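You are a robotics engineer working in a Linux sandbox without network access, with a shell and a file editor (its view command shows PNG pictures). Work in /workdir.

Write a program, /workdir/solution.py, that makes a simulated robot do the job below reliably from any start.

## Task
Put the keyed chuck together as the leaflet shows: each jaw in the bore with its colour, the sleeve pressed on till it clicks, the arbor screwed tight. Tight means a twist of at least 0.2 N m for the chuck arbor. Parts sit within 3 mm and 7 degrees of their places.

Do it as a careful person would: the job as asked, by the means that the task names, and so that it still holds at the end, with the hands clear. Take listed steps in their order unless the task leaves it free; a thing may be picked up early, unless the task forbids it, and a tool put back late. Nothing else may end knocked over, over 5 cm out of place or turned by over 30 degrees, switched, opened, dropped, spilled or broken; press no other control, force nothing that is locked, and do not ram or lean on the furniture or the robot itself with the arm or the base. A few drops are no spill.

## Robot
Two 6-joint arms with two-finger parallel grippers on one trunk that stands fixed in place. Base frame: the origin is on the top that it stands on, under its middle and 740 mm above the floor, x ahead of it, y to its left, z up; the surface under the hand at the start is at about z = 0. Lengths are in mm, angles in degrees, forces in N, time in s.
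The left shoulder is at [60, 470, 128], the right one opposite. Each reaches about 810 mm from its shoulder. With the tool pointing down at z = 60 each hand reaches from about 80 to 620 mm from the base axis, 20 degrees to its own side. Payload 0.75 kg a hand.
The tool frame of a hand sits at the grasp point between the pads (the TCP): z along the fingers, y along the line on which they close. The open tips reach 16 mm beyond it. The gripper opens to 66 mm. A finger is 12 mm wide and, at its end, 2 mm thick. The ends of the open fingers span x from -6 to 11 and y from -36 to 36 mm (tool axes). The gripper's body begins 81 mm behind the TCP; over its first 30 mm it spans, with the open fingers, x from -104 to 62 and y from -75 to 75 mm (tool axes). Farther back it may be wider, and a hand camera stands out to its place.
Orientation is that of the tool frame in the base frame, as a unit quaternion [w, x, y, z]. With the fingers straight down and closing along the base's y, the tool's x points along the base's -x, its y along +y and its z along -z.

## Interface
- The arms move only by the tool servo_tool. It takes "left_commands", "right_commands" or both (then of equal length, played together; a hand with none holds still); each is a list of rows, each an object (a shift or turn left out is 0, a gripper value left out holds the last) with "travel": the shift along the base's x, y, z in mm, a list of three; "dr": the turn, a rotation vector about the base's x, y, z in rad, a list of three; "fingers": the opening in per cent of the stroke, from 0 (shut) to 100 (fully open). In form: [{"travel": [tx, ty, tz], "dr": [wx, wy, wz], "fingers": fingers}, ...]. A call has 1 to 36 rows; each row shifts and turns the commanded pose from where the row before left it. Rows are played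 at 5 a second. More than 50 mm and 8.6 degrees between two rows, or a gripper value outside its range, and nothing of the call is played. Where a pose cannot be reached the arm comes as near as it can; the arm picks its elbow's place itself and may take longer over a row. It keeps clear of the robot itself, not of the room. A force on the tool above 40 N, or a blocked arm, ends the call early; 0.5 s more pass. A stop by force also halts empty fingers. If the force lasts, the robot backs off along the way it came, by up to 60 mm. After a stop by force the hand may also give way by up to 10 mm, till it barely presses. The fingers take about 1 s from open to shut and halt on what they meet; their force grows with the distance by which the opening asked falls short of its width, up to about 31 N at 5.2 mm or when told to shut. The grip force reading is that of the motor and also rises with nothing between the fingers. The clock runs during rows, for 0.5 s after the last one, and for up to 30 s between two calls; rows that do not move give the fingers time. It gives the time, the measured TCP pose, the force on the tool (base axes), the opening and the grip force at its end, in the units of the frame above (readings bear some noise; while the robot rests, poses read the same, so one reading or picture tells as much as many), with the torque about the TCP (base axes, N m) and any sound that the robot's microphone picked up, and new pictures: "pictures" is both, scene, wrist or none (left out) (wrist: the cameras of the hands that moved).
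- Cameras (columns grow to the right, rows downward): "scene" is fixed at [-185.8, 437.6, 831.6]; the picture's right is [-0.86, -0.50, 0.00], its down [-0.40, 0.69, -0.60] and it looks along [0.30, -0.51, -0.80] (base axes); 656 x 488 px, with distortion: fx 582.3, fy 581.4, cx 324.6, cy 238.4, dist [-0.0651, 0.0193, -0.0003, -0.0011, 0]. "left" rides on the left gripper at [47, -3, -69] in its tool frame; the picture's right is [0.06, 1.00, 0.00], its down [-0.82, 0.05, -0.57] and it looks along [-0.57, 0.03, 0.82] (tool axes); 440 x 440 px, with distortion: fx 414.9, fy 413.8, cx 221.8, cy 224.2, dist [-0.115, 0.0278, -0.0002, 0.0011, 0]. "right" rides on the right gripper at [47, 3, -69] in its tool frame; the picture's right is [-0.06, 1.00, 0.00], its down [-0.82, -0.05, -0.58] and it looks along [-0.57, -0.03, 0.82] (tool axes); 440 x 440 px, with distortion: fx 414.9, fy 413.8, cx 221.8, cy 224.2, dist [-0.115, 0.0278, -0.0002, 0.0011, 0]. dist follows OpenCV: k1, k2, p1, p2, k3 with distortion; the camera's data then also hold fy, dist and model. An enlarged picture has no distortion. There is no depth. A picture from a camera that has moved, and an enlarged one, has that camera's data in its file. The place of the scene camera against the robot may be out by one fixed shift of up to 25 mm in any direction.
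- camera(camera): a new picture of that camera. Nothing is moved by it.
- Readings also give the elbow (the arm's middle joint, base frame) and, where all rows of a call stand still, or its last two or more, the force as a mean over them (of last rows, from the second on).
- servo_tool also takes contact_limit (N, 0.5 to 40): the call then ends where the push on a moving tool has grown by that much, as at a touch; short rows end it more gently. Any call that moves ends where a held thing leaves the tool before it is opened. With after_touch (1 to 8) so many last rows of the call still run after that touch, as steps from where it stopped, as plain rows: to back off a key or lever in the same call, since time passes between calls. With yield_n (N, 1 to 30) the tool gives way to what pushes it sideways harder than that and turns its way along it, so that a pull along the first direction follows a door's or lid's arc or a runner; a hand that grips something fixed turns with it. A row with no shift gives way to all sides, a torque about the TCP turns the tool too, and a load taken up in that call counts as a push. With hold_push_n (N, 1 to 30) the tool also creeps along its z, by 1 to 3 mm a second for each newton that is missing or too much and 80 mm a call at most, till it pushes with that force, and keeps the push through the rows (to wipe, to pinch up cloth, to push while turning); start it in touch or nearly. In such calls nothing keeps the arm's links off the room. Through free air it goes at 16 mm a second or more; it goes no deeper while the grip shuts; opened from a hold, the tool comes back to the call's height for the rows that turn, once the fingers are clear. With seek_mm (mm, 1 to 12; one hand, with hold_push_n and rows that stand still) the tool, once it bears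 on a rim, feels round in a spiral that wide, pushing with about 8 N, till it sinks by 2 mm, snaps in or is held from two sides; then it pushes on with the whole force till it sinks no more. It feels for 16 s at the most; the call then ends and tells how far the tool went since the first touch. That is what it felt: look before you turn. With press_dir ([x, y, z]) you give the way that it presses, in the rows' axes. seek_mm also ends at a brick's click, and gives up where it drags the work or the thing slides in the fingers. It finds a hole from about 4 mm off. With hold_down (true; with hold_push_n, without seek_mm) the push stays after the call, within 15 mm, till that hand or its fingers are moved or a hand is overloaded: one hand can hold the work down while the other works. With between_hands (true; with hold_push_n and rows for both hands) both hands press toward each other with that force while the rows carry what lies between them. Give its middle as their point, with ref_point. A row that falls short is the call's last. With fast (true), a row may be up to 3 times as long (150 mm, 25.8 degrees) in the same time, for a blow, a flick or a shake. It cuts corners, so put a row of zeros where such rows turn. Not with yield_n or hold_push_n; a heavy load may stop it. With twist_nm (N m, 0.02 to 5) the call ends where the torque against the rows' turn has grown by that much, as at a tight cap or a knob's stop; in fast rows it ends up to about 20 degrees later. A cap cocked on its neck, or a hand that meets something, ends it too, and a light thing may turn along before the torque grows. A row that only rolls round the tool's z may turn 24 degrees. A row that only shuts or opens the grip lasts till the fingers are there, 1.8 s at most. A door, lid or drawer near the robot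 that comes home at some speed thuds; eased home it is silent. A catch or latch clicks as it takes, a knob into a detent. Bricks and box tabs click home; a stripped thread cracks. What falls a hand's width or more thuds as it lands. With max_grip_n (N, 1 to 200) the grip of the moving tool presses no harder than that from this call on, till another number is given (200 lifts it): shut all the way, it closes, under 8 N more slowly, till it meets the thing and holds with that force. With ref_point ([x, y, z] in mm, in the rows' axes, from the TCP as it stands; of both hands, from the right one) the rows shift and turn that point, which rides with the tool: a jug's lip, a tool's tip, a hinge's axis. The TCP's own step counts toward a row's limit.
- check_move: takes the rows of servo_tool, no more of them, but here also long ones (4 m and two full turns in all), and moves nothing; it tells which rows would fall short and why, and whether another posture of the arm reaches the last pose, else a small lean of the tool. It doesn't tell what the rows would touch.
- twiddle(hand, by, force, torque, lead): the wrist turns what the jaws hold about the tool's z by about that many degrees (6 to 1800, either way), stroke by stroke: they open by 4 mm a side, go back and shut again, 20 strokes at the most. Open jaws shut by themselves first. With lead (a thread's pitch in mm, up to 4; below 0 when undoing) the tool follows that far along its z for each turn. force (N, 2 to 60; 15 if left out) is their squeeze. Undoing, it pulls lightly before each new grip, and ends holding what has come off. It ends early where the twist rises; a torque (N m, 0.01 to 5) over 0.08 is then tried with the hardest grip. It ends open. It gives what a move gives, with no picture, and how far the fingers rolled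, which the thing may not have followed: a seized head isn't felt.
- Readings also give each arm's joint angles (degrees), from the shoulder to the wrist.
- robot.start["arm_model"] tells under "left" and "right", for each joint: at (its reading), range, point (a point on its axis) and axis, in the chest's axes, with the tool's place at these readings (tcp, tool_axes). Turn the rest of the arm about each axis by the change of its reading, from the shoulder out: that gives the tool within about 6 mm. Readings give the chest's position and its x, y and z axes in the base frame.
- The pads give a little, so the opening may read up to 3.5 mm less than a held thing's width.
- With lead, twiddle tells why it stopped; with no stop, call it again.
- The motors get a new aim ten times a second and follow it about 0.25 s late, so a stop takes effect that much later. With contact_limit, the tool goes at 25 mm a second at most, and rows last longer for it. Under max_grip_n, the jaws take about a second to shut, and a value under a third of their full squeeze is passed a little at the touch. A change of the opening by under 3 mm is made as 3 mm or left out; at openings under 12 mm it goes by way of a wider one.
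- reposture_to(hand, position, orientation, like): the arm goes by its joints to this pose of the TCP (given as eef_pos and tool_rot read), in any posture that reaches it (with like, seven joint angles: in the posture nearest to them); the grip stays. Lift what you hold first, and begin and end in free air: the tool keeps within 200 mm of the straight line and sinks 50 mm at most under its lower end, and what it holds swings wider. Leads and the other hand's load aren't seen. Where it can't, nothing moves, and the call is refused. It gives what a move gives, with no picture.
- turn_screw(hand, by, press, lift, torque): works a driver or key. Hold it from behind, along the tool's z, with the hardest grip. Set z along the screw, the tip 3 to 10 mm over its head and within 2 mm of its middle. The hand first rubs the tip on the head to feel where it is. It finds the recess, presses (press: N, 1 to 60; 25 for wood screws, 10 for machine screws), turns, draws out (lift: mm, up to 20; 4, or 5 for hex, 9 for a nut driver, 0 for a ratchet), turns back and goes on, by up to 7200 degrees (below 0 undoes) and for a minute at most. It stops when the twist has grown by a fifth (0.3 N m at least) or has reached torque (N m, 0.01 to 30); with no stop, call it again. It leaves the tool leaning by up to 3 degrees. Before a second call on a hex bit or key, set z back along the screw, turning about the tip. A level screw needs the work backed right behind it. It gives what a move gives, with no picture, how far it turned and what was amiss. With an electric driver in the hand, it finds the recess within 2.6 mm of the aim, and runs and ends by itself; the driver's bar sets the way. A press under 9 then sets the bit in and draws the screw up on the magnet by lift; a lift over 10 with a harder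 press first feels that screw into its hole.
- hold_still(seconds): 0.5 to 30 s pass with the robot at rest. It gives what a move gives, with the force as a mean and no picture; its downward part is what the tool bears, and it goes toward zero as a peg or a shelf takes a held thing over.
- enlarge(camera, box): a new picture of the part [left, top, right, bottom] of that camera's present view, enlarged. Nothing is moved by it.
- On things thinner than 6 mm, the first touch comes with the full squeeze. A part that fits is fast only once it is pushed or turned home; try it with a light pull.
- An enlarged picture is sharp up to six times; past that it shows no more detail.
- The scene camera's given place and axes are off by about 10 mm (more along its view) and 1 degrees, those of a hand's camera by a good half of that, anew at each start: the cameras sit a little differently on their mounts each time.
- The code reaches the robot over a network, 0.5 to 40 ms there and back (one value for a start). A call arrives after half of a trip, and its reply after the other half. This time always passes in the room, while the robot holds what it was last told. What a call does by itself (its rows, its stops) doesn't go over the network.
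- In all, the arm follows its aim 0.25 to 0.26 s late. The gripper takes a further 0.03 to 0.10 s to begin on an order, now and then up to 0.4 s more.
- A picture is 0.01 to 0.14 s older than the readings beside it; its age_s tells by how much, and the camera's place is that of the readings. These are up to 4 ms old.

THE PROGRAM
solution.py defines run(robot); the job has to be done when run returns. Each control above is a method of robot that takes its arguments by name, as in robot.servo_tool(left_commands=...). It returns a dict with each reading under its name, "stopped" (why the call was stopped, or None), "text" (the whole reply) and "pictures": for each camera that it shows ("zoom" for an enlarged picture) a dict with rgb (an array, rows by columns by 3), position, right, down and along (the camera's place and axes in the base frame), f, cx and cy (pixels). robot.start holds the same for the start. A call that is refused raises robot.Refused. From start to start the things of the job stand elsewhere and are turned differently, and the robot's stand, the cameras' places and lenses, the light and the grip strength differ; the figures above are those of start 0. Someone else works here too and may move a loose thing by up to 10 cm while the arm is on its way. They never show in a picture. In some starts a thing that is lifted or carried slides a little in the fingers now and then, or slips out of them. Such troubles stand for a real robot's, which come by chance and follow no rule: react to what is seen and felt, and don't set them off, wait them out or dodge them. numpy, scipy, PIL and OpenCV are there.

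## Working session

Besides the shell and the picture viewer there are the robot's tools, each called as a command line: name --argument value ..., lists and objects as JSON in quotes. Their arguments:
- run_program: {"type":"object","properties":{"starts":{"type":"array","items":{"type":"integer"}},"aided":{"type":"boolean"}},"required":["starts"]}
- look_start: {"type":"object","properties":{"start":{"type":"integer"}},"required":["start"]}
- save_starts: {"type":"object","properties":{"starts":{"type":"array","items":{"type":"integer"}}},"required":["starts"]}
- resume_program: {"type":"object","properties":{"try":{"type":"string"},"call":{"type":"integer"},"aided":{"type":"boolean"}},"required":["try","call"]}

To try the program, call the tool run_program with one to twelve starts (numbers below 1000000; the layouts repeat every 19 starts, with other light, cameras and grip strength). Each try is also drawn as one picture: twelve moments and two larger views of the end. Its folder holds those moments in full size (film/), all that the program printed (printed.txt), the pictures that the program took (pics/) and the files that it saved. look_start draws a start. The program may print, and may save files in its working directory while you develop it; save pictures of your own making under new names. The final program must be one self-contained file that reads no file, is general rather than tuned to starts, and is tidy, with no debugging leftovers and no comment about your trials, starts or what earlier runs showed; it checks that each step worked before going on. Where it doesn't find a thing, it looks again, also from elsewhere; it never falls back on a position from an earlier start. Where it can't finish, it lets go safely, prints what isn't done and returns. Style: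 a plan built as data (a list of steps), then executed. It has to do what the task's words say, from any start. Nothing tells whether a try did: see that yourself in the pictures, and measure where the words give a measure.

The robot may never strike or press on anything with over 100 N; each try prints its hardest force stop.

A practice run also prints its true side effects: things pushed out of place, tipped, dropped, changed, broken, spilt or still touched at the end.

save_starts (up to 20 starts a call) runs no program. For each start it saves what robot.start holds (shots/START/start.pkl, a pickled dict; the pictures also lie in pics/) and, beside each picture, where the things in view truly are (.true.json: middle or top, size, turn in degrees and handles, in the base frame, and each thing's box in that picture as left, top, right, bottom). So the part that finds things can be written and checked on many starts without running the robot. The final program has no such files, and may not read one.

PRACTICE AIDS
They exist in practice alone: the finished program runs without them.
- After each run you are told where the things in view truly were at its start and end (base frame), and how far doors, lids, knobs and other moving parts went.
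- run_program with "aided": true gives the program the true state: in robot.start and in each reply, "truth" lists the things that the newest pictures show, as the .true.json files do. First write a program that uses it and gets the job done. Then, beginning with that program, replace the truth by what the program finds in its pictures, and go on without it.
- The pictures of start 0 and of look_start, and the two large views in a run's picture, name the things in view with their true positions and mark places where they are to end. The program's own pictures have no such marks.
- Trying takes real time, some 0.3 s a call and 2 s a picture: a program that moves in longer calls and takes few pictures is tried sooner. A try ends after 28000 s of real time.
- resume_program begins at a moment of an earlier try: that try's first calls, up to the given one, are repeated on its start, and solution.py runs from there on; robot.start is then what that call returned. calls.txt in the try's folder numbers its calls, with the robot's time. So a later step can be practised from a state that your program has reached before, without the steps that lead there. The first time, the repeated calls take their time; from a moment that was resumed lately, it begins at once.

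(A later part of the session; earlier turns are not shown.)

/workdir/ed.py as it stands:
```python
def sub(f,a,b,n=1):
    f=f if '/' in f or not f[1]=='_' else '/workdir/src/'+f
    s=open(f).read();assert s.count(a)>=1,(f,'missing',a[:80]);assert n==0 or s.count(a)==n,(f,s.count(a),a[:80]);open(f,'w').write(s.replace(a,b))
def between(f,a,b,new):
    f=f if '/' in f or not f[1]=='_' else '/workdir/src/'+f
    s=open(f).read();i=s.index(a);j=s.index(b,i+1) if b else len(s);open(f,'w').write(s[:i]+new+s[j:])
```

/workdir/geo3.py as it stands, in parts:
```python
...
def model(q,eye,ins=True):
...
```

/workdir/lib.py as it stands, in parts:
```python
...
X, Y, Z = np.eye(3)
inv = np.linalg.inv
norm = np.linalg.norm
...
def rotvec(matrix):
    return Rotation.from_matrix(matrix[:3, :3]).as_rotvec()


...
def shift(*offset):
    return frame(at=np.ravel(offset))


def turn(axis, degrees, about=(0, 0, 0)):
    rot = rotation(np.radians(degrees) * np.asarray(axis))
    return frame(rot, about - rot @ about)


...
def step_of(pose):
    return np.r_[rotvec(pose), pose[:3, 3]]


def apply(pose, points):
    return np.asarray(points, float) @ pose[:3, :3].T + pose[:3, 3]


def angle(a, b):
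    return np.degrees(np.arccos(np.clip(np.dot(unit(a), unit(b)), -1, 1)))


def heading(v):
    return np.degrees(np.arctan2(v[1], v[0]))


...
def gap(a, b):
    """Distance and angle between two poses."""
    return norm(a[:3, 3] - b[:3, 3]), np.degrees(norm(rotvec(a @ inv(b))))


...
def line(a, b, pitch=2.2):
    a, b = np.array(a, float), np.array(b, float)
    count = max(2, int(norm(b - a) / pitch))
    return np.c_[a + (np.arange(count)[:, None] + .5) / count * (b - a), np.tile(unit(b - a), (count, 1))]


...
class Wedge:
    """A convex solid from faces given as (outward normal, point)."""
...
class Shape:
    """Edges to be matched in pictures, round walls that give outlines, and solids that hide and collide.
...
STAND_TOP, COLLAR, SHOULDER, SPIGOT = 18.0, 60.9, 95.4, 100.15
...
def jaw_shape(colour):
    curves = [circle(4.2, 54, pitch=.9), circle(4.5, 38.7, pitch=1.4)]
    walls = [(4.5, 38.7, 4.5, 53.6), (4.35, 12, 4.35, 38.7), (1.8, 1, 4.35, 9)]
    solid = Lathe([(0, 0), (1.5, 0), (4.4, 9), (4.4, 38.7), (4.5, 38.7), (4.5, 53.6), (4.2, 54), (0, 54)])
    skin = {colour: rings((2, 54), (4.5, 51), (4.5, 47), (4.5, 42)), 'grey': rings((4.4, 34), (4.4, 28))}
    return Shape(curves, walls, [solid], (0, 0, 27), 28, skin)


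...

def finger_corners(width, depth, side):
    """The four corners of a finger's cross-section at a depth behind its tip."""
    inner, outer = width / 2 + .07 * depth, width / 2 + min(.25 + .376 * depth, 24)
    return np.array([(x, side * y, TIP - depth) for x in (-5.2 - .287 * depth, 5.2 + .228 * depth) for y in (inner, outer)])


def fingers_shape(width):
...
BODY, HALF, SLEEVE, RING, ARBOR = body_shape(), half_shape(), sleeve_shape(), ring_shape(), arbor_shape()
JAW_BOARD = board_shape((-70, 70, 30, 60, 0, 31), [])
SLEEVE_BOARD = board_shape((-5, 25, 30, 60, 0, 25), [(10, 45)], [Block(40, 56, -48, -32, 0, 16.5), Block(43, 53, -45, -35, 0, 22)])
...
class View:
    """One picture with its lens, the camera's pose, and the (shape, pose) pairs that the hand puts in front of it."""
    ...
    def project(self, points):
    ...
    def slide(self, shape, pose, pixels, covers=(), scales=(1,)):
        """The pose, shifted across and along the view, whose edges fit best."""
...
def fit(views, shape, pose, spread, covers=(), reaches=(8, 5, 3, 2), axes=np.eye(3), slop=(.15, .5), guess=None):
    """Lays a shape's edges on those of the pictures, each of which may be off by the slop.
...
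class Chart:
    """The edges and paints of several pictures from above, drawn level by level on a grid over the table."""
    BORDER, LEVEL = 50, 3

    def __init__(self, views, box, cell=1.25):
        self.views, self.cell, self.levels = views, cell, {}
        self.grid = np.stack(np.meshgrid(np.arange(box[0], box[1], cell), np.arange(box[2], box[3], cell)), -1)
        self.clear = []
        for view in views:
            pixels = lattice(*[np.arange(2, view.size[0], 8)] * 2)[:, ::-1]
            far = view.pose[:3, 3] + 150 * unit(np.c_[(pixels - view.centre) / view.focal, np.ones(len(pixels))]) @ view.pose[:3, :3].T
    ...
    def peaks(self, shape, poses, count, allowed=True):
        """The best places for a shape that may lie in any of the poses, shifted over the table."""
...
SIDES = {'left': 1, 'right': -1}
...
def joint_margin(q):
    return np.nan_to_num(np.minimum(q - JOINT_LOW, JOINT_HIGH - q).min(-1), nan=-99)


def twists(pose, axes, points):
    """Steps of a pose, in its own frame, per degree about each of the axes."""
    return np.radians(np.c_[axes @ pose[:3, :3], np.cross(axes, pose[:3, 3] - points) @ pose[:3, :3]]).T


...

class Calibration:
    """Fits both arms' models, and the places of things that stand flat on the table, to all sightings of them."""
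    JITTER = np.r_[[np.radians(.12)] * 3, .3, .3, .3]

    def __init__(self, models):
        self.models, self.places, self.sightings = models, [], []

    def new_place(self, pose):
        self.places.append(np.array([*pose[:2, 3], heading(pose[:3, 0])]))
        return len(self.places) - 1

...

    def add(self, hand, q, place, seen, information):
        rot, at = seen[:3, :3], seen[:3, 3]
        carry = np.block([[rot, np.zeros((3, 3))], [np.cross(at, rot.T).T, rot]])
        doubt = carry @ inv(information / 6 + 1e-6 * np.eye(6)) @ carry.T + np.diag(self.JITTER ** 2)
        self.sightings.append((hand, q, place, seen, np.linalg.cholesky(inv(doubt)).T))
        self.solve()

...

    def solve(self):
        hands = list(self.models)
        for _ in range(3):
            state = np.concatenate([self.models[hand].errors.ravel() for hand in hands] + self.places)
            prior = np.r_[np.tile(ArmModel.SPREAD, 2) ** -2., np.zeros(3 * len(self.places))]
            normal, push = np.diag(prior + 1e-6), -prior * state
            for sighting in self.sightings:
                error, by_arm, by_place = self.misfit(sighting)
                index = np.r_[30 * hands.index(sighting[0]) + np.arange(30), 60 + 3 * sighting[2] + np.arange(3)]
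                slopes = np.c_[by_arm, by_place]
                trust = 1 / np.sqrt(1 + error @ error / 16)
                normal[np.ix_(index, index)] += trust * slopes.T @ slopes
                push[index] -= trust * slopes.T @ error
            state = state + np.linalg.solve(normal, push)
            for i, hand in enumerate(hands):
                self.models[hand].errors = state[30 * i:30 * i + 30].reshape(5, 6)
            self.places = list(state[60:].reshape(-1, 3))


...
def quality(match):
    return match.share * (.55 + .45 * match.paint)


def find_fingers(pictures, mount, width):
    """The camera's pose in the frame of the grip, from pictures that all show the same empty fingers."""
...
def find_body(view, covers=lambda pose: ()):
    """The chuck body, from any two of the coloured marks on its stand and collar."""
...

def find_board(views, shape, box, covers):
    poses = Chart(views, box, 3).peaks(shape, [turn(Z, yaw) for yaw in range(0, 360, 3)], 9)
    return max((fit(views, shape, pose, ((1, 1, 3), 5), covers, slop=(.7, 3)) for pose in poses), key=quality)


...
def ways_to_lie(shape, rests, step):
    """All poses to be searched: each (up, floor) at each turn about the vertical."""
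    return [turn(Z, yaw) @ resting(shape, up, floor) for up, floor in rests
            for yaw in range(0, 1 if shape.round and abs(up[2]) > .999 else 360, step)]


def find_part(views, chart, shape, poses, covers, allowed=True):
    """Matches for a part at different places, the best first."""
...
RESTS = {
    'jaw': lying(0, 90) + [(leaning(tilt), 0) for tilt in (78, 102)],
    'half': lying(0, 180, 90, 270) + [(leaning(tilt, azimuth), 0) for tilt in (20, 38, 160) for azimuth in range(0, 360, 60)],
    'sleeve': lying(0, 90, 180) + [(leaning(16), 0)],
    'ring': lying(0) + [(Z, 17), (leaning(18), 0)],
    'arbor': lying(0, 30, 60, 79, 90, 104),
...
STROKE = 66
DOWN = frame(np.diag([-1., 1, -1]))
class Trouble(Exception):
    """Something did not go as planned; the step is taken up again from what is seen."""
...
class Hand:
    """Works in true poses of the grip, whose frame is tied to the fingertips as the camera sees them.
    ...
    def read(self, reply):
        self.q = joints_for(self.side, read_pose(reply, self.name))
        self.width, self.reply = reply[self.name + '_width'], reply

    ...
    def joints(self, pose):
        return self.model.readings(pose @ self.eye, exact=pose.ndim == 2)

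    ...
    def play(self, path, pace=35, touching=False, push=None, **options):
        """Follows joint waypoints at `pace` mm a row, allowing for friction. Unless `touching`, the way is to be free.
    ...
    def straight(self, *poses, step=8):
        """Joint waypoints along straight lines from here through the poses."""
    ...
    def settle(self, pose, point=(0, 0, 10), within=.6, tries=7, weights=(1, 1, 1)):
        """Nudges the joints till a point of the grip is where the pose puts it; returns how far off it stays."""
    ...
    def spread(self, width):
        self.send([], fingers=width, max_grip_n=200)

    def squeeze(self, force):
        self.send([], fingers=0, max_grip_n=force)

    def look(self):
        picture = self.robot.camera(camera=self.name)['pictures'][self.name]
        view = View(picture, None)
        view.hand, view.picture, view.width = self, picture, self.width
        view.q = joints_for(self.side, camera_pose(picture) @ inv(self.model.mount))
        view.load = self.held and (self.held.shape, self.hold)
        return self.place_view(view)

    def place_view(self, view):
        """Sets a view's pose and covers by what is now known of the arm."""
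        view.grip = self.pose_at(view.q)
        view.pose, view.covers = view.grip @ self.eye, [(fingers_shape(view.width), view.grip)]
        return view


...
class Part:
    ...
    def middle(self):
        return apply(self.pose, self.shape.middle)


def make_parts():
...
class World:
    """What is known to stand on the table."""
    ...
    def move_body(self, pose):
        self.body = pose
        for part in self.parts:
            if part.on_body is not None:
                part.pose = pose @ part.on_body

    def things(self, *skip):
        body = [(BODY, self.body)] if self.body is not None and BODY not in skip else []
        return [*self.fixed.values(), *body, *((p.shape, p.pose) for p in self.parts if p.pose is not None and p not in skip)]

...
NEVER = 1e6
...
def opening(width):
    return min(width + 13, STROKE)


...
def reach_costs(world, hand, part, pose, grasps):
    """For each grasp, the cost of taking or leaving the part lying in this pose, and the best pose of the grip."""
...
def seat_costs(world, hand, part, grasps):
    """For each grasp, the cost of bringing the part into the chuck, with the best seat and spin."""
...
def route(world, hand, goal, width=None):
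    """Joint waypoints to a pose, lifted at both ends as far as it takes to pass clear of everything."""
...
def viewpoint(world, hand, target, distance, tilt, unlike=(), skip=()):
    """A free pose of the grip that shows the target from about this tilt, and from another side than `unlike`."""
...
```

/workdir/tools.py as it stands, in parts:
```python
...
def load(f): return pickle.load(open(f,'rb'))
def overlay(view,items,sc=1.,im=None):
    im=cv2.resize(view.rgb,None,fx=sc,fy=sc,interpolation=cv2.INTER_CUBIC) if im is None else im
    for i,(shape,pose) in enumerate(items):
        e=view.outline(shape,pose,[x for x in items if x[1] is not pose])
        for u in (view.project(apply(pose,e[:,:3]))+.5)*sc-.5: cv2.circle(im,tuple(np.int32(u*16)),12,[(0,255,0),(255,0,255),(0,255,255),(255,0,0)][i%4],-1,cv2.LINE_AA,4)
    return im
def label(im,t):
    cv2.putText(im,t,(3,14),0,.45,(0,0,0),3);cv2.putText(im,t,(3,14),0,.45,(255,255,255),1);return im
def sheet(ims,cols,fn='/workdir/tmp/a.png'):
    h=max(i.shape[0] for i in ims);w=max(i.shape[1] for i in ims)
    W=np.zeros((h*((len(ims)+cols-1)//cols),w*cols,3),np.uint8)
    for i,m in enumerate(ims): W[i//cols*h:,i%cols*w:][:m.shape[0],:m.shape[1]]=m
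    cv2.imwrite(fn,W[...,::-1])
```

View /workdir/tmp/a.png

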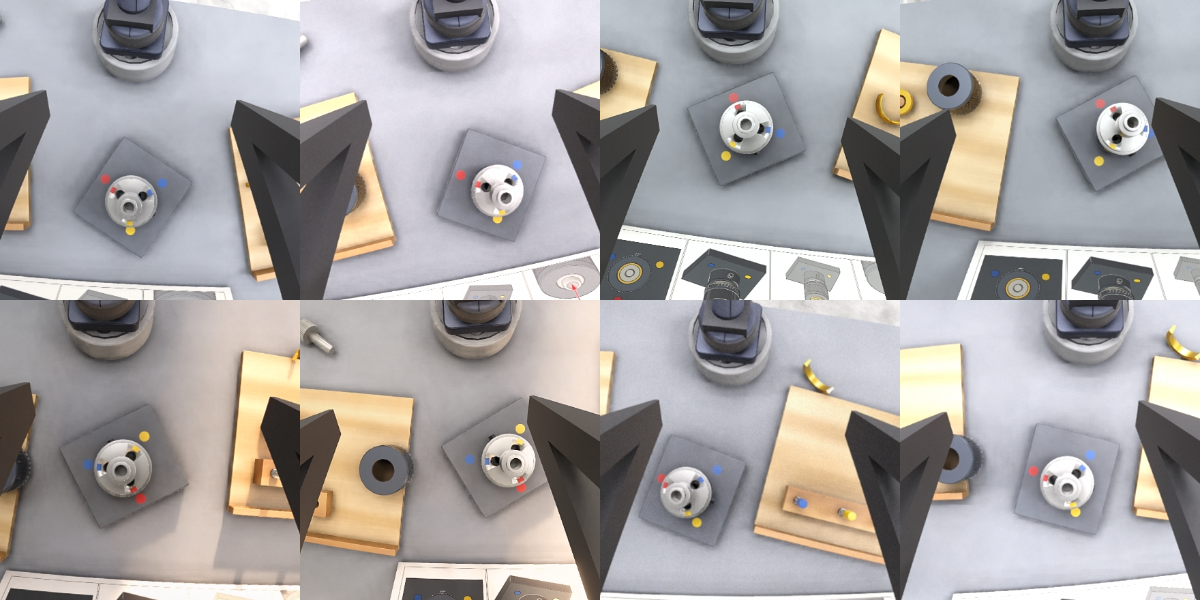

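```bash
cd /workdir; cat > t.py <<'E'
from ed import *
sub('b_shapes.py','''def finger_corners(''','''def leaflet_shape():
    foot, knee = np.array([(-210, -96, 0), (210, -96, 0)]), 60 * np.array([0, .725, 1])
    solid = Wedge([((0, -1, .725), foot[0]), (-X, foot[0]), (X, foot[1]), (Z, 265 * Z), (Y, 97 * Y), (-Z, foot[0])])
    return Shape([line(*foot, 5), *(line(end, end + knee, 5) for end in foot)], [], [solid], (0, -96, 0), 400)


def finger_corners(''')
sub('b_shapes.py','''JAW_BOARD = board''','''LEAFLET = leaflet_shape()
JAW_BOARD = board''')
sub('c_vision.py','BORDER, LEVEL = 50, 3','BORDER, LEVEL = 60, 3')
sub('e_find.py','''def find_board(views, shape, box, covers):
    poses = Chart(views, box, 3).peaks(shape, [turn(Z, yaw) for yaw in range(0, 360, 3)], 9)
''','''def find_flat(views, shape, box, covers, yaws=range(0, 360, 3)):
    """A large thing that stands flat on the table."""
    poses = Chart(views, box, 2 + shape.reach / 200).peaks(shape, [turn(Z, yaw) for yaw in yaws], 9)
''')
sub('d_model.py','''        self.models, self.places, self.sightings = models, [], []
''','''        self.models, self.places, self.sightings, self.doubt = models, [], [], None
''')
between('d_model.py','    def add(self, hand, q, place','    def solve(self)','''    def sighting(self, view, match, place):
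        seen = inv(view.pose) @ match.pose
        rot, at = seen[:3, :3], seen[:3, 3]
        carry = np.block([[rot, np.zeros((3, 3))], [np.cross(at, rot.T).T, rot]])
        doubt = carry @ inv(match.information / 6 + 1e-6 * np.eye(6)) @ carry.T + np.diag(self.JITTER ** 2)
        return Sighting(view.hand.name, view.q, place, seen, np.linalg.cholesky(inv(doubt)).T)

    def misfit(self, sighting):
        """A sighting's weighted error, its slopes, and the numbers of the state that they belong to."""
        camera, slopes = self.models[sighting.hand].camera(sighting.q, True)
        pose = self.pose(sighting.place)
        moves = np.c_[np.r_[np.zeros((3, 2)), camera[:2, :3].T], twists(camera, Z[None], pose[:3, 3])]
        index = np.r_[30 * list(self.models).index(sighting.hand) + np.arange(30), 60 + 3 * sighting.place + np.arange(3)]
        return sighting.weight @ step_of(inv(camera) @ pose @ inv(sighting.seen)), sighting.weight @ np.c_[-slopes, moves], index

    def surprise(self, sighting):
        """By how many standard deviations a new sighting differs from what is expected."""
        error, slopes, index = self.misfit(sighting)
        return np.sqrt(error @ np.linalg.solve(slopes @ self.doubt[np.ix_(index, index)] @ slopes.T + np.eye(6), error))

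    def add(self, sighting):
        self.sightings.append(sighting)
        self.solve()

    def merge(self, place, other):
        self.sightings = [sighting._replace(place=other) if sighting.place == place else sighting for sighting in self.sightings]
        self.solve()

''')
sub('d_model.py','''                error, by_arm, by_place = self.misfit(sighting)
                index = np.r_[30 * hands.index(sighting[0]) + np.arange(30), 60 + 3 * sighting[2] + np.arange(3)]
                slopes = np.c_[by_arm, by_place]
''','''                error, slopes, index = self.misfit(sighting)
''')
sub('d_model.py','''            state = state + np.linalg.solve(normal, push)
''','''            self.doubt = inv(normal)
            state = state + self.doubt @ push
''')
sub('d_model.py','''class Calibration:''','''Sighting = collections.namedtuple('Sighting', 'hand q place seen weight')


class Calibration:''')
E
python t.py
cat > src/h_job.py <<'E'


# ---------------------------------------------------------------- the job


def overhead(side, x, y, z):
    """The pose of a grip whose camera looks straight down."""
    return shift(x, side * y, z) @ turn(Y, 35) @ DOWN


class Job:
    def __init__(self, robot):
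        self.hands = {name: Hand(robot, name) for name in SIDES}
        self.calibration = Calibration({name: hand.model for name, hand in self.hands.items()})
        self.world, self.place, self.overview = World(), None, {}

    # ------------------------------------------------------------ getting about

    def go(self, hand, pose, width=None):
        for other in self.hands.values():
            if other is not hand and other.side * other.pose[1, 3] < 370:
                self.park(other)
        hand.play(route(self.world, hand, pose, width))

    def park(self, hand):
        hand.play(route(self.world, hand, overhead(hand.side, 190, 400, 250)), pace=45)

    def look_at(self, hand, target, distance, tilt, unlike=(), skip=()):
        self.go(hand, viewpoint(self.world, hand, target, distance, tilt, unlike, skip))
        return hand.look()

    # ------------------------------------------------------------ finding things

    def survey(self):
        """Finds the fingers, the body, the boards and the leaflet, and learns the arms' errors."""
        world = self.world
        for hand in self.hands.values():
            hand.play(hand.straight(shift(220, hand.pose[1, 3], 280) @ DOWN, overhead(hand.side, 190, 400, 250), step=40), pace=45)
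        for hand in self.hands.values():
            views = self.overview[hand.name] = []
            for x, y in ((110, 320), (205, 300), (205, 170), (100, 170), (190, 20)):
                self.go(hand, overhead(hand.side, x, y, 255))
                views.append(hand.look())
            hand.eye, share = find_fingers([view.picture for view in views], hand.model.mount, hand.width)
            if share < .5:
                raise Trouble('the %s fingers were not made out' % hand.name)
            self.measure(hand, [hand.place_view(view) for view in views])
            self.map_table(hand)

    def measure(self, hand, views):
        """Learns an arm's errors from several looks at the body."""
        earlier, self.place = self.place, None
        if not any(self.see_body(view) is not None for view in views[::-1]):
            raise Trouble('the chuck body was not found')
        self.find_leaflet()
        views = []
        for tilt in (24, 36, 24, 36):
            views.append(self.look_at(hand, apply(self.world.body, 55 * Z), 215, tilt, views, [BODY]))
            self.see_body(views[-1])
        if earlier is not None:
            distance, degrees = gap(self.calibration.pose(earlier), self.world.body)
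            if distance < 14 and degrees < 3:
                self.calibration.merge(earlier, self.place)
                self.world.move_body(self.calibration.pose(self.place))

    def overviews(self, *names):
        return [self.hands[name].place_view(view) for name in names for view in self.overview[name]]

    def find_leaflet(self):
        views = [view for view in self.overviews(*self.overview) if view.pose[0, 3] > 150]
        match = find_flat(views, LEAFLET, (200, 420, -220, 220), [], range(-130, -49, 2))
        self.world.fixed['leaflet'] = LEAFLET, match.pose

    def map_table(self, hand):
        """Finds the board on a hand's side, which serves as a further landmark."""
        shape, calibration = JAW_BOARD if hand.side > 0 else SLEEVE_BOARD, self.calibration
        board = find_flat(self.overviews(hand.name), shape, (0, 280, *sorted(hand.side * np.array([80, 360]))), [(BODY, self.world.body)])
        if board.share < .45:
            raise Trouble('the board on the %s was not found' % hand.name)
        place = calibration.new_place(board.pose)
        for view in self.overview[hand.name][:4]:
            hand.place_view(view)
            match = fit([view], shape, view.slide(shape, calibration.pose(place), 20, scales=np.arange(.96, 1.041, .01)), (1.5, 5))
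            if match.share > .55:
                calibration.add(calibration.sighting(view, match, place))
        self.world.fixed[hand.name + ' board'] = shape, calibration.pose(place)
        self.world.move_body(calibration.pose(self.place))
        self.find_leaflet()

    def see_body(self, view):
        """The body's pose as a view shows it, or None. What is seen also improves the arm's model."""
        world, calibration, hand = self.world, self.calibration, view.hand

        def covers(pose):
            fitted = [(part.shape, pose @ part.on_body) for part in world.parts if part.on_body is not None]
            return fitted + ([(hand.held.shape, view.grip @ hand.hold)] if hand.held else [])

        match = None
        if self.place is not None:
            guess = view.slide(BODY, world.body, 14, covers(world.body))
            match = fit([view], BODY, world.body, (1.5, 4), covers(guess), guess=guess)
        if match is None or match.share < .55:
            match = max(filter(None, (match, find_body(view, covers))), key=quality, default=None)
        if match is None or match.share < .45 or angle(match.pose[:3, 2], Z) > 12:
            return None
        if self.place is None or calibration.surprise(calibration.sighting(view, match, self.place)) > 9:
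            self.place = calibration.new_place(match.pose)
        calibration.add(calibration.sighting(view, match, self.place))
        world.move_body(calibration.pose(self.place))
        hand.place_view(view)
        return fit([view], BODY, world.body, (.15, (.7, .7, .4)), covers(world.body), (4, 3, 2), slop=(.01, .05)).pose

    def examine(self, hand, part):
        """Takes two close looks at where a part is thought to be; tells whether it is there."""
        views = []
        for tilt in (12, 36):
            views.append(self.look_at(hand, part.middle(), 165, tilt, views, [part.shape]))
        covers, x, y = self.world.things(part), *part.middle()[:2]
        chart = Chart(views, (x - 45, x + 45, y - 45, y + 45), 1)
        near = norm(chart.grid - (x, y), axis=2) < 22
        matches = find_part(views, chart, part.shape, [part.pose], covers, near)
        if quality(matches[0]) < .6 or part.kind == 'half':
            matches += find_part(views, chart, part.shape, ways_to_lie(part.shape, RESTS[part.kind], 12), covers, near)
        match = max(matches, key=quality)
        part.pose = match.pose if quality(match) > .4 else None
        return part.pose is not None

    # ------------------------------------------------------------ taking a part

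    def pick(self, hand, part, later):
        """Takes a part by the grasp that is best now and `later`, and lifts it."""
        for _ in range(3):
            cost, grips = reach_costs(self.world, hand, part, part.pose, part.grasps)
            best = (cost + later).argmin()
            if (cost + later)[best] >= NEVER / 9:
                raise Trouble('the %s cannot be reached' % part.name)
            grasp, grip = part.grasps[best], grips[best]
            self.go(hand, grip @ shift(0, 0, -30), opening(grasp.width))
            hand.spread(opening(grasp.width))
            view, covers = hand.look(), self.world.things(part)
            match = fit([view], part.shape, part.pose, (1.5, 1.5), covers, (6, 4, 3, 2), slop=(.01, .05),
                        guess=view.slide(part.shape, part.pose, 16, covers))
            if quality(match) < .35:
                part.pose = None
                raise Trouble('the %s is no longer there' % part.name)
            grip, moved, part.pose = match.pose @ inv(part.pose) @ grip, norm(apply(match.pose, part.shape.middle) - part.middle()), match.pose
            if moved < 3 and joint_margin(hand.joints(grip)) > -1:
                break
        hand.play(hand.straight(grip @ shift(0, 0, -14)), pace=12)
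        hand.settle(grip @ shift(0, 0, -14), within=1, weights=(1, 1, .5))
        hand.play(hand.straight(grip), pace=6)
        hand.settle(grip, within=.8)
        hand.squeeze(part.force)
        if not grasp.width - 5 < hand.width < grasp.width + 2:
            hand.spread(opening(grasp.width))
            raise Trouble('the fingers did not close properly on the %s' % part.name)
        miss = inv(hand.pose) @ grip @ shift(0, 0, 10)
        hand.held, hand.grasp, hand.hold = part, grasp, shift(miss[0, 3], 0, miss[2, 3] - 10) @ inv(grip) @ part.pose
        rise = part.pose[:3, 2] * 34 if part.kind in ('jaw', 'arbor') and part.pose[2, 2] > .95 else 22 * Z
        part.pose = part.on_body = part.seat = None
        hand.play(hand.straight(shift(rise) @ hand.pose), pace=8)
        self.see_hold(hand, hand.look())

    def see_hold(self, hand, view):
        """Finds how the part lies between the fingers."""
        part, grip = hand.held, view.grip
        if hand.width < hand.grasp.width - 5 or hand.width < .8:
            hand.held = None
            raise Trouble('the %s slipped out of the fingers' % part.name)
        match = fit([view], part.shape, grip @ hand.hold, ((1.5, 4, 1.5), (1.5, 1, 1)), (), (8, 5, 3, 2), grip[:3, :3], (.01, .05))
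        if quality(match) > .3:
            hand.hold = inv(grip) @ match.pose

    # ------------------------------------------------------------ bringing it to the chuck

    def present(self, hand, part):
        """Brings the held part to the chuck, near its seat; returns the seat's pose as last seen."""
        world = self.world
        cost, [(seat, spin)] = seat_costs(world, hand, part, [hand.grasp._replace(pose=inv(hand.hold))])
        if cost[0] >= NEVER / 9:
            raise Trouble('the %s cannot be fitted as it is held' % part.name)
        lowest = apply(seat @ part.way[0], part.shape.points)[:, 2].min()
        for offset, lift in ((part.way[0], max(SPIGOT + 14 - lowest, 8)), (part.way[0], 0), (part.way[1], 0)):
            for _ in range(3):
                goal = shift(lift * Z) @ world.body @ seat @ offset @ spin @ inv(hand.hold)
                if lift:
                    self.go(hand, goal)
                else:
                    goal = body @ inv(world.body) @ goal
                    hand.play(hand.straight(goal), pace=8)
                    hand.settle(goal, hand.hold[:3, 3], 1)
                view, before = hand.look(), world.body
                self.see_hold(hand, view)
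                body = self.see_body(view)
                if body is None or gap(body, before)[0] > 4 and not lift:
                    raise Trouble('the chuck body is not where it was')
                if gap(body, before)[0] < 4:
                    break
        part.seat = seat
        return body @ seat, spin

    def lower(self, hand, part):
        """Brings the held part onto its seat."""
        seat, spin = self.present(hand, part)
        near, home = (seat @ offset @ spin @ inv(hand.hold) for offset in part.way[1:])
        hand.settle(near, hand.hold[:3, 3], .5)
        hand.play(hand.straight(home, step=3), pace=3, touching=True)
        return home

    def let_go(self, hand, pose):
        part = hand.held
        hand.spread(min(hand.grasp.width + 7, STROKE))
        hand.held, part.pose = None, pose
        self.withdraw(hand)

    def withdraw(self, hand):
        hand.play(hand.straight(hand.pose @ shift(0, 0, -32)), pace=10)
E
cat > devrun.py <<'E'
"dev wrapper: tracing, overlays, checkpoints"
import sys,os,time,pickle,traceback,re
sys.path.insert(0,'/workdir')
import lib
from tools import *
T0=time.time()
class S: f=None;calls=0;nv=0;robot=None;truth=None;clock=0;job=None;cpu=0
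def log(*a):
    print(f'[{S.calls} {S.clock:.0f}s]',*[f'{x:.2f}' if isinstance(x,float) else x for x in a],file=S.f,flush=True)
class Tap:
    def __init__(s,robot): s.r=robot;s.start=robot.start;s.Refused=robot.Refused
    def __getattr__(s,k):
        f=getattr(s.r,k)
        def g(**kw):
            r=f(**kw);S.calls+=1;S.clock=r.get('clock',S.clock)
            if r.get('truth'): S.truth=r['truth']
            if k not in('camera','enlarge'):
                x=[l[:260] for l in r['text'].split('\n') if not re.match('(left_|right_|chest|clock|right joints|left joints)',l)]
                if x or r['stopped']: log('  !!',r['stopped'] or '',*x)
            return r
        return g
def tr(name,truth=None): return [t for t in (truth or S.truth or []) if name in t['name']]
def pp(p): return f'{p[:3,3].round(1)} t{angle(p[:3,2],Z):.0f}@{heading(p[:3,2]):.0f} x{heading(p[:3,0]):.0f}' if p is not None else 'None'
def gp(p): return f'{p[:3,3].round(1)} lean{angle(p[:3,2],-Z):.0f}@{heading(-p[:3,2]):.0f} y{heading(p[:3,1]):.0f}'
def wrapm(cls,name,after=None,before=None):
    f=getattr(cls,name)
    def g(*a,**k):
        if before: before(*a,**k)
        r=f(*a,**k)
        if after: after(r,*a,**k)
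        return r
    setattr(cls,name,g)
def nm(shape):
    for n in('BODY','HALF','SLEEVE','RING','ARBOR','LEAFLET','JAW_BOARD','SLEEVE_BOARD'):
        v=getattr(lib,n)
        if v.reach==shape.reach and len(v.curves)==len(shape.curves): return n
    return 'JAW' if shape.skin else 'FING'
def keep(view,*a,**k):
    S.nv+=1;view.n=S.nv;view.call=S.calls
    pickle.dump(dict(pic=view.picture,q=view.q,hand=view.hand.name,width=view.width,pose=view.pose,grip=view.grip,truth=S.truth,call=S.calls),open(f'v{S.nv:03d}.pkl','wb'))
FITS=[]
def fitted(m,views,shape,pose,*a,**k):
    who=sys._getframe(2).f_code.co_name
    if who.startswith('find') or who[0]=='<' : return
    note(m,views,shape,pose,who)
def note(m,views,shape,pose,who):
    d=apply(m.pose,shape.middle)-apply(pose,shape.middle)
    log(f'   fit {who} {nm(shape)} v{[v.n for v in views]} sh{m.share:.2f} p{m.paint:.2f} n{m.count} d{d.round(1)} r{np.degrees(rotvec(m.pose@inv(pose))).round(1)}')
    for v in views: FITS.append((v.n,nm(shape),inv(v.pose)@m.pose,who))
    pickle.dump(FITS,open('fits.pkl','wb'))
def found(ms,views,chart,shape,poses,*a,**k):
    log('   found',nm(shape),*[f'{quality(m):.2f} {apply(m.pose,shape.middle).round()} t{angle(m.pose[:3,2],Z):.0f};' for m in ms[:3]])
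    if ms:
        for v in views: FITS.append((v.n,nm(shape),inv(v.pose)@ms[0].pose,'find'))
        pickle.dump(FITS,open('fits.pkl','wb'))
def install():
    wrapm(lib.Hand,'look',keep);wrapm(lib,'fit',fitted);wrapm(lib,'find_part',found)
    wrapm(lib,'find_flat',lambda m,views,shape,*a:log('flat',nm(shape),m.share,pp(m.pose)))
    wrapm(lib,'find_fingers',lambda r,p,mount,w:log('fingers',r[1],step_of(r[0]@inv(mount))*[57,57,57,1,1,1]))
    wrapm(lib,'find_body',lambda m,v,*a:log('   find_body',v.n,m and f'{m.share:.2f} {pp(m.pose)}'))
    wrapm(lib.Calibration,'surprise',lambda r,*a:log('   surprise',r) if r>4 else 0)
    wrapm(lib.Calibration,'new_place',lambda r,c,p:log('   new place',r,pp(p)))
    def b(h,pose,point=(0,0,10),*a,**k): S.m0=h.miss(pose,point);S.c0=S.calls
    wrapm(lib.Hand,'settle',lambda r,h,pose,point=(0,0,10),*a,**k:log('   settle',S.m0.round(1),'->',h.miss(pose,point).round(1),f'{gap(pose,h.pose)[1]:.1f}deg in',S.calls-S.c0),b)
    wrapm(lib.Hand,'squeeze',lambda r,h,f:log('   squeezed',h.width,h.reply[h.name+'_grip_force'],gp(h.pose),'q',h.q.round()))
    for n in [n for n in vars(lib.Job) if n[0]!='_' and n not in('go','park','look_at','overviews','see_body','see_hold','find_leaflet')]:
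        wrapm(lib.Job,n,None,lambda j,*a,n=n,**k:log(n,*[getattr(x,'name','') for x in a],f'cpu{time.process_time():.0f}'))
    def T(self,*a): Exception.__init__(self,*a);log('TROUBLE',*a)
    lib.Trouble.__init__=T
def begin(robot):
    S.f=open('out.txt','w');S.truth=S.truth0=robot.start.get('truth');install();S.robot=Tap(robot);return S.robot
class P(pickle.Pickler):
    def persistent_id(s,o):
        if o is S.robot: return 'robot'
        for n in('BODY','HALF','SLEEVE','RING','ARBOR','LEAFLET','JAW_BOARD','SLEEVE_BOARD'):
            if o is getattr(lib,n): return n
class U(pickle.Unpickler):
    def persistent_load(s,p): return S.robot if p=='robot' else getattr(lib,p)
def checkpoint(job,name):
    for vs in job.overview.values():
        for v in vs: v.__dict__.pop('facing',0);v.__dict__.pop('paints',0)
    P(open(f'ck_{name}.pkl','wb')).dump((job,S.calls,S.nv));log('CHECKPOINT',name)
def restore(path):
    job,S.calls,S.nv=U(open('/workdir/runs/'+path,'rb')).load()
    for old,new in zip(job.world.parts,lib.make_parts()):
        for k in('shape','grasps','seats','way','force','spins'): setattr(old,k,getattr(new,k))
    for h in job.hands.values(): h.read(S.robot.start)
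    return job
TN={'red jaw':'red chuck jaw','yellow jaw':'yellow chuck jaw','blue jaw':'blue chuck jaw','first nut half':'split nut half','second nut half':'split nut half','sleeve':'knurled sleeve','back ring':'back ring','arbor':'chuck arbor'}
def seed(job,truth):
    "rough poses from the truth"
    for p in job.world.parts:
        t=tr(TN[p.name],truth)[-1 if 'second' in p.name else 0]
        b=tr('jaw board' if p.side=='left' else 'sleeve board',truth)[0];off=job.world.fixed[p.side+' board'][1][:2,3]-b['centre'][:2]
        R=turn(Z,t['yaw'])@turn(X,t['tilt'])
        p.pose=shift(np.r_[off,0]+t['centre'])@R@shift(-p.shape.middle)
def guard(f):
    def run(robot):
        try: f(begin(robot))
        except Exception: log(traceback.format_exc());print(traceback.format_exc()[-600:])
        log('end real',time.time()-T0,'cpu',time.process_time())
    return run
E
cat > show.py <<'E'
"show.py run n n n : views with the fits laid over; suffix z = zoom on fit, r = raw"
from tools import *
import lib,glob
run='/workdir/runs/'+sys.argv[1] if os.path.exists('/workdir/runs/'+sys.argv[1]) else glob.glob('/workdir/runs/'+sys.argv[1]+'*')[0]
F=load(run+'/fits.pkl') if os.path.exists(run+'/fits.pkl') else [];ims=[]
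for a in sys.argv[2:]:
    n=int(a.rstrip('zr'));d=load(f'{run}/v{n:03d}.pkl');v=View(d['pic'],d['pose']);v.covers=[(fingers_shape(d['width']),d['grip'])]
    it={}
    for k,s,p,w in F:
        if k==n: it[s if s not in('JAW','HALF') else s+w+str((p[:3,3]/8).round())]=(jaw_shape('red') if s=='JAW' else getattr(lib,s),v.pose@p)
    it=list(it.values());sc=2.5 if 'z' in a else 1
    im=overlay(v,[] if 'r' in a else it,sc)
    if 'z' in a:
        small=sorted(it,key=lambda x:x[0].reach)
        u=v.project(apply(small[0][1],small[0][0].middle)) if it else np.array([220,220]);u=np.int32(np.clip(u*sc-220,0,440*sc-440));im=im[u[1]:u[1]+440,u[0]:u[0]+440].copy()
    ims.append(label(im,a))
sheet(ims,min(len(ims),3))
E
cat > solution.py <<'E'
import sys; sys.path.insert(0,'/workdir')
from devrun import *
@guard
def run(robot):
    job=Job(robot);job.survey();seed(job,S.truth0);checkpoint(job,'survey');w=job.world
    log(pp(w.body),tr('body',S.truth0)[0]['centre'],tr('leaflet',S.truth0)[0]['centre'])
    for part in w.parts[:3]:
        hand=job.hands['left']
        job.examine(hand,part)
        job.pick(hand,part,seat_costs(w,hand,part,part.grasps)[0])
        home=job.lower(hand,part);log('home miss',hand.miss(home,hand.hold[:3,3]));hand.look()
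        job.let_go(hand,w.body@part.seat);part.on_body=part.seat
        v=hand.look();job.see_body(v);log(tr(TN[part.name]),pp(part.pose))
    checkpoint(job,'jaws')
E
python build.py; python -c "import devrun"
```

```text
(no output)
```

run_program --starts '[12]' --aided true

```text
start 12: the program ran to its end; ended at 193 s after 163 calls; force stops 0; side effects: none; picture: runs/015_start12/film.png
truly, at the start (base frame, mm): chuck body on its stand middle [188.0, 10.0, 50.0], turned -9.0 degrees; red chuck jaw middle [210.0, 253.0, 36.0], turned -83.0 degrees; yellow chuck jaw middle [217.0, 198.0, 36.0], turned -83.0 degrees; blue chuck jaw middle [223.0, 143.0, 36.0], turned -83.0 degrees; split nut half middle [98.0, 167.0, 14.0], turned -23.0 degrees; split nut half middle [131.0, 289.0, 11.0], turned 112.0 degrees; back ring middle [116.0, -224.0, 20.0], turned -92.0 degrees; knurled sleeve middle [175.0, -118.0, 28.0], turned 173.0 degrees; chuck arbor middle [216.0, -288.0, 14.0], turned -97.0 degrees; chuck leaflet middle [401.0, -13.0, 133.0], turned -92.0 degrees; jaw board middle [172.0, 193.0, 16.0], turned -83.0 degrees; sleeve board middle [158.0, -178.0, 13.0], turned -92.0 degrees
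truly, at the end (base frame, mm): chuck body on its stand middle [188.0, 10.0, 50.0], turned -9.0 degrees; red chuck jaw middle [189.0, 22.0, 56.0], turned 168.0 degrees; yellow chuck jaw middle [176.0, 5.0, 56.0], turned 43.0 degrees; blue chuck jaw middle [197.0, 2.0, 56.0], turned -65.0 degrees; split nut half middle [98.0, 167.0, 14.0], turned -23.0 degrees; split nut half middle [130.0, 289.0, 11.0], turned 111.0 degrees; back ring middle [116.0, -224.0, 20.0], turned -92.0 degrees; knurled sleeve middle [175.0, -118.0, 28.0], turned 173.0 degrees; chuck arbor middle [216.0, -288.0, 14.0], turned -97.0 degrees; chuck leaflet middle [401.0, -13.0, 133.0], turned -92.0 degrees; sleeve board middle [158.0, -178.0, 13.0], turned -92.0 degrees; jaw board middle [172.0, 193.0, 16.0], turned -83.0 degrees
```

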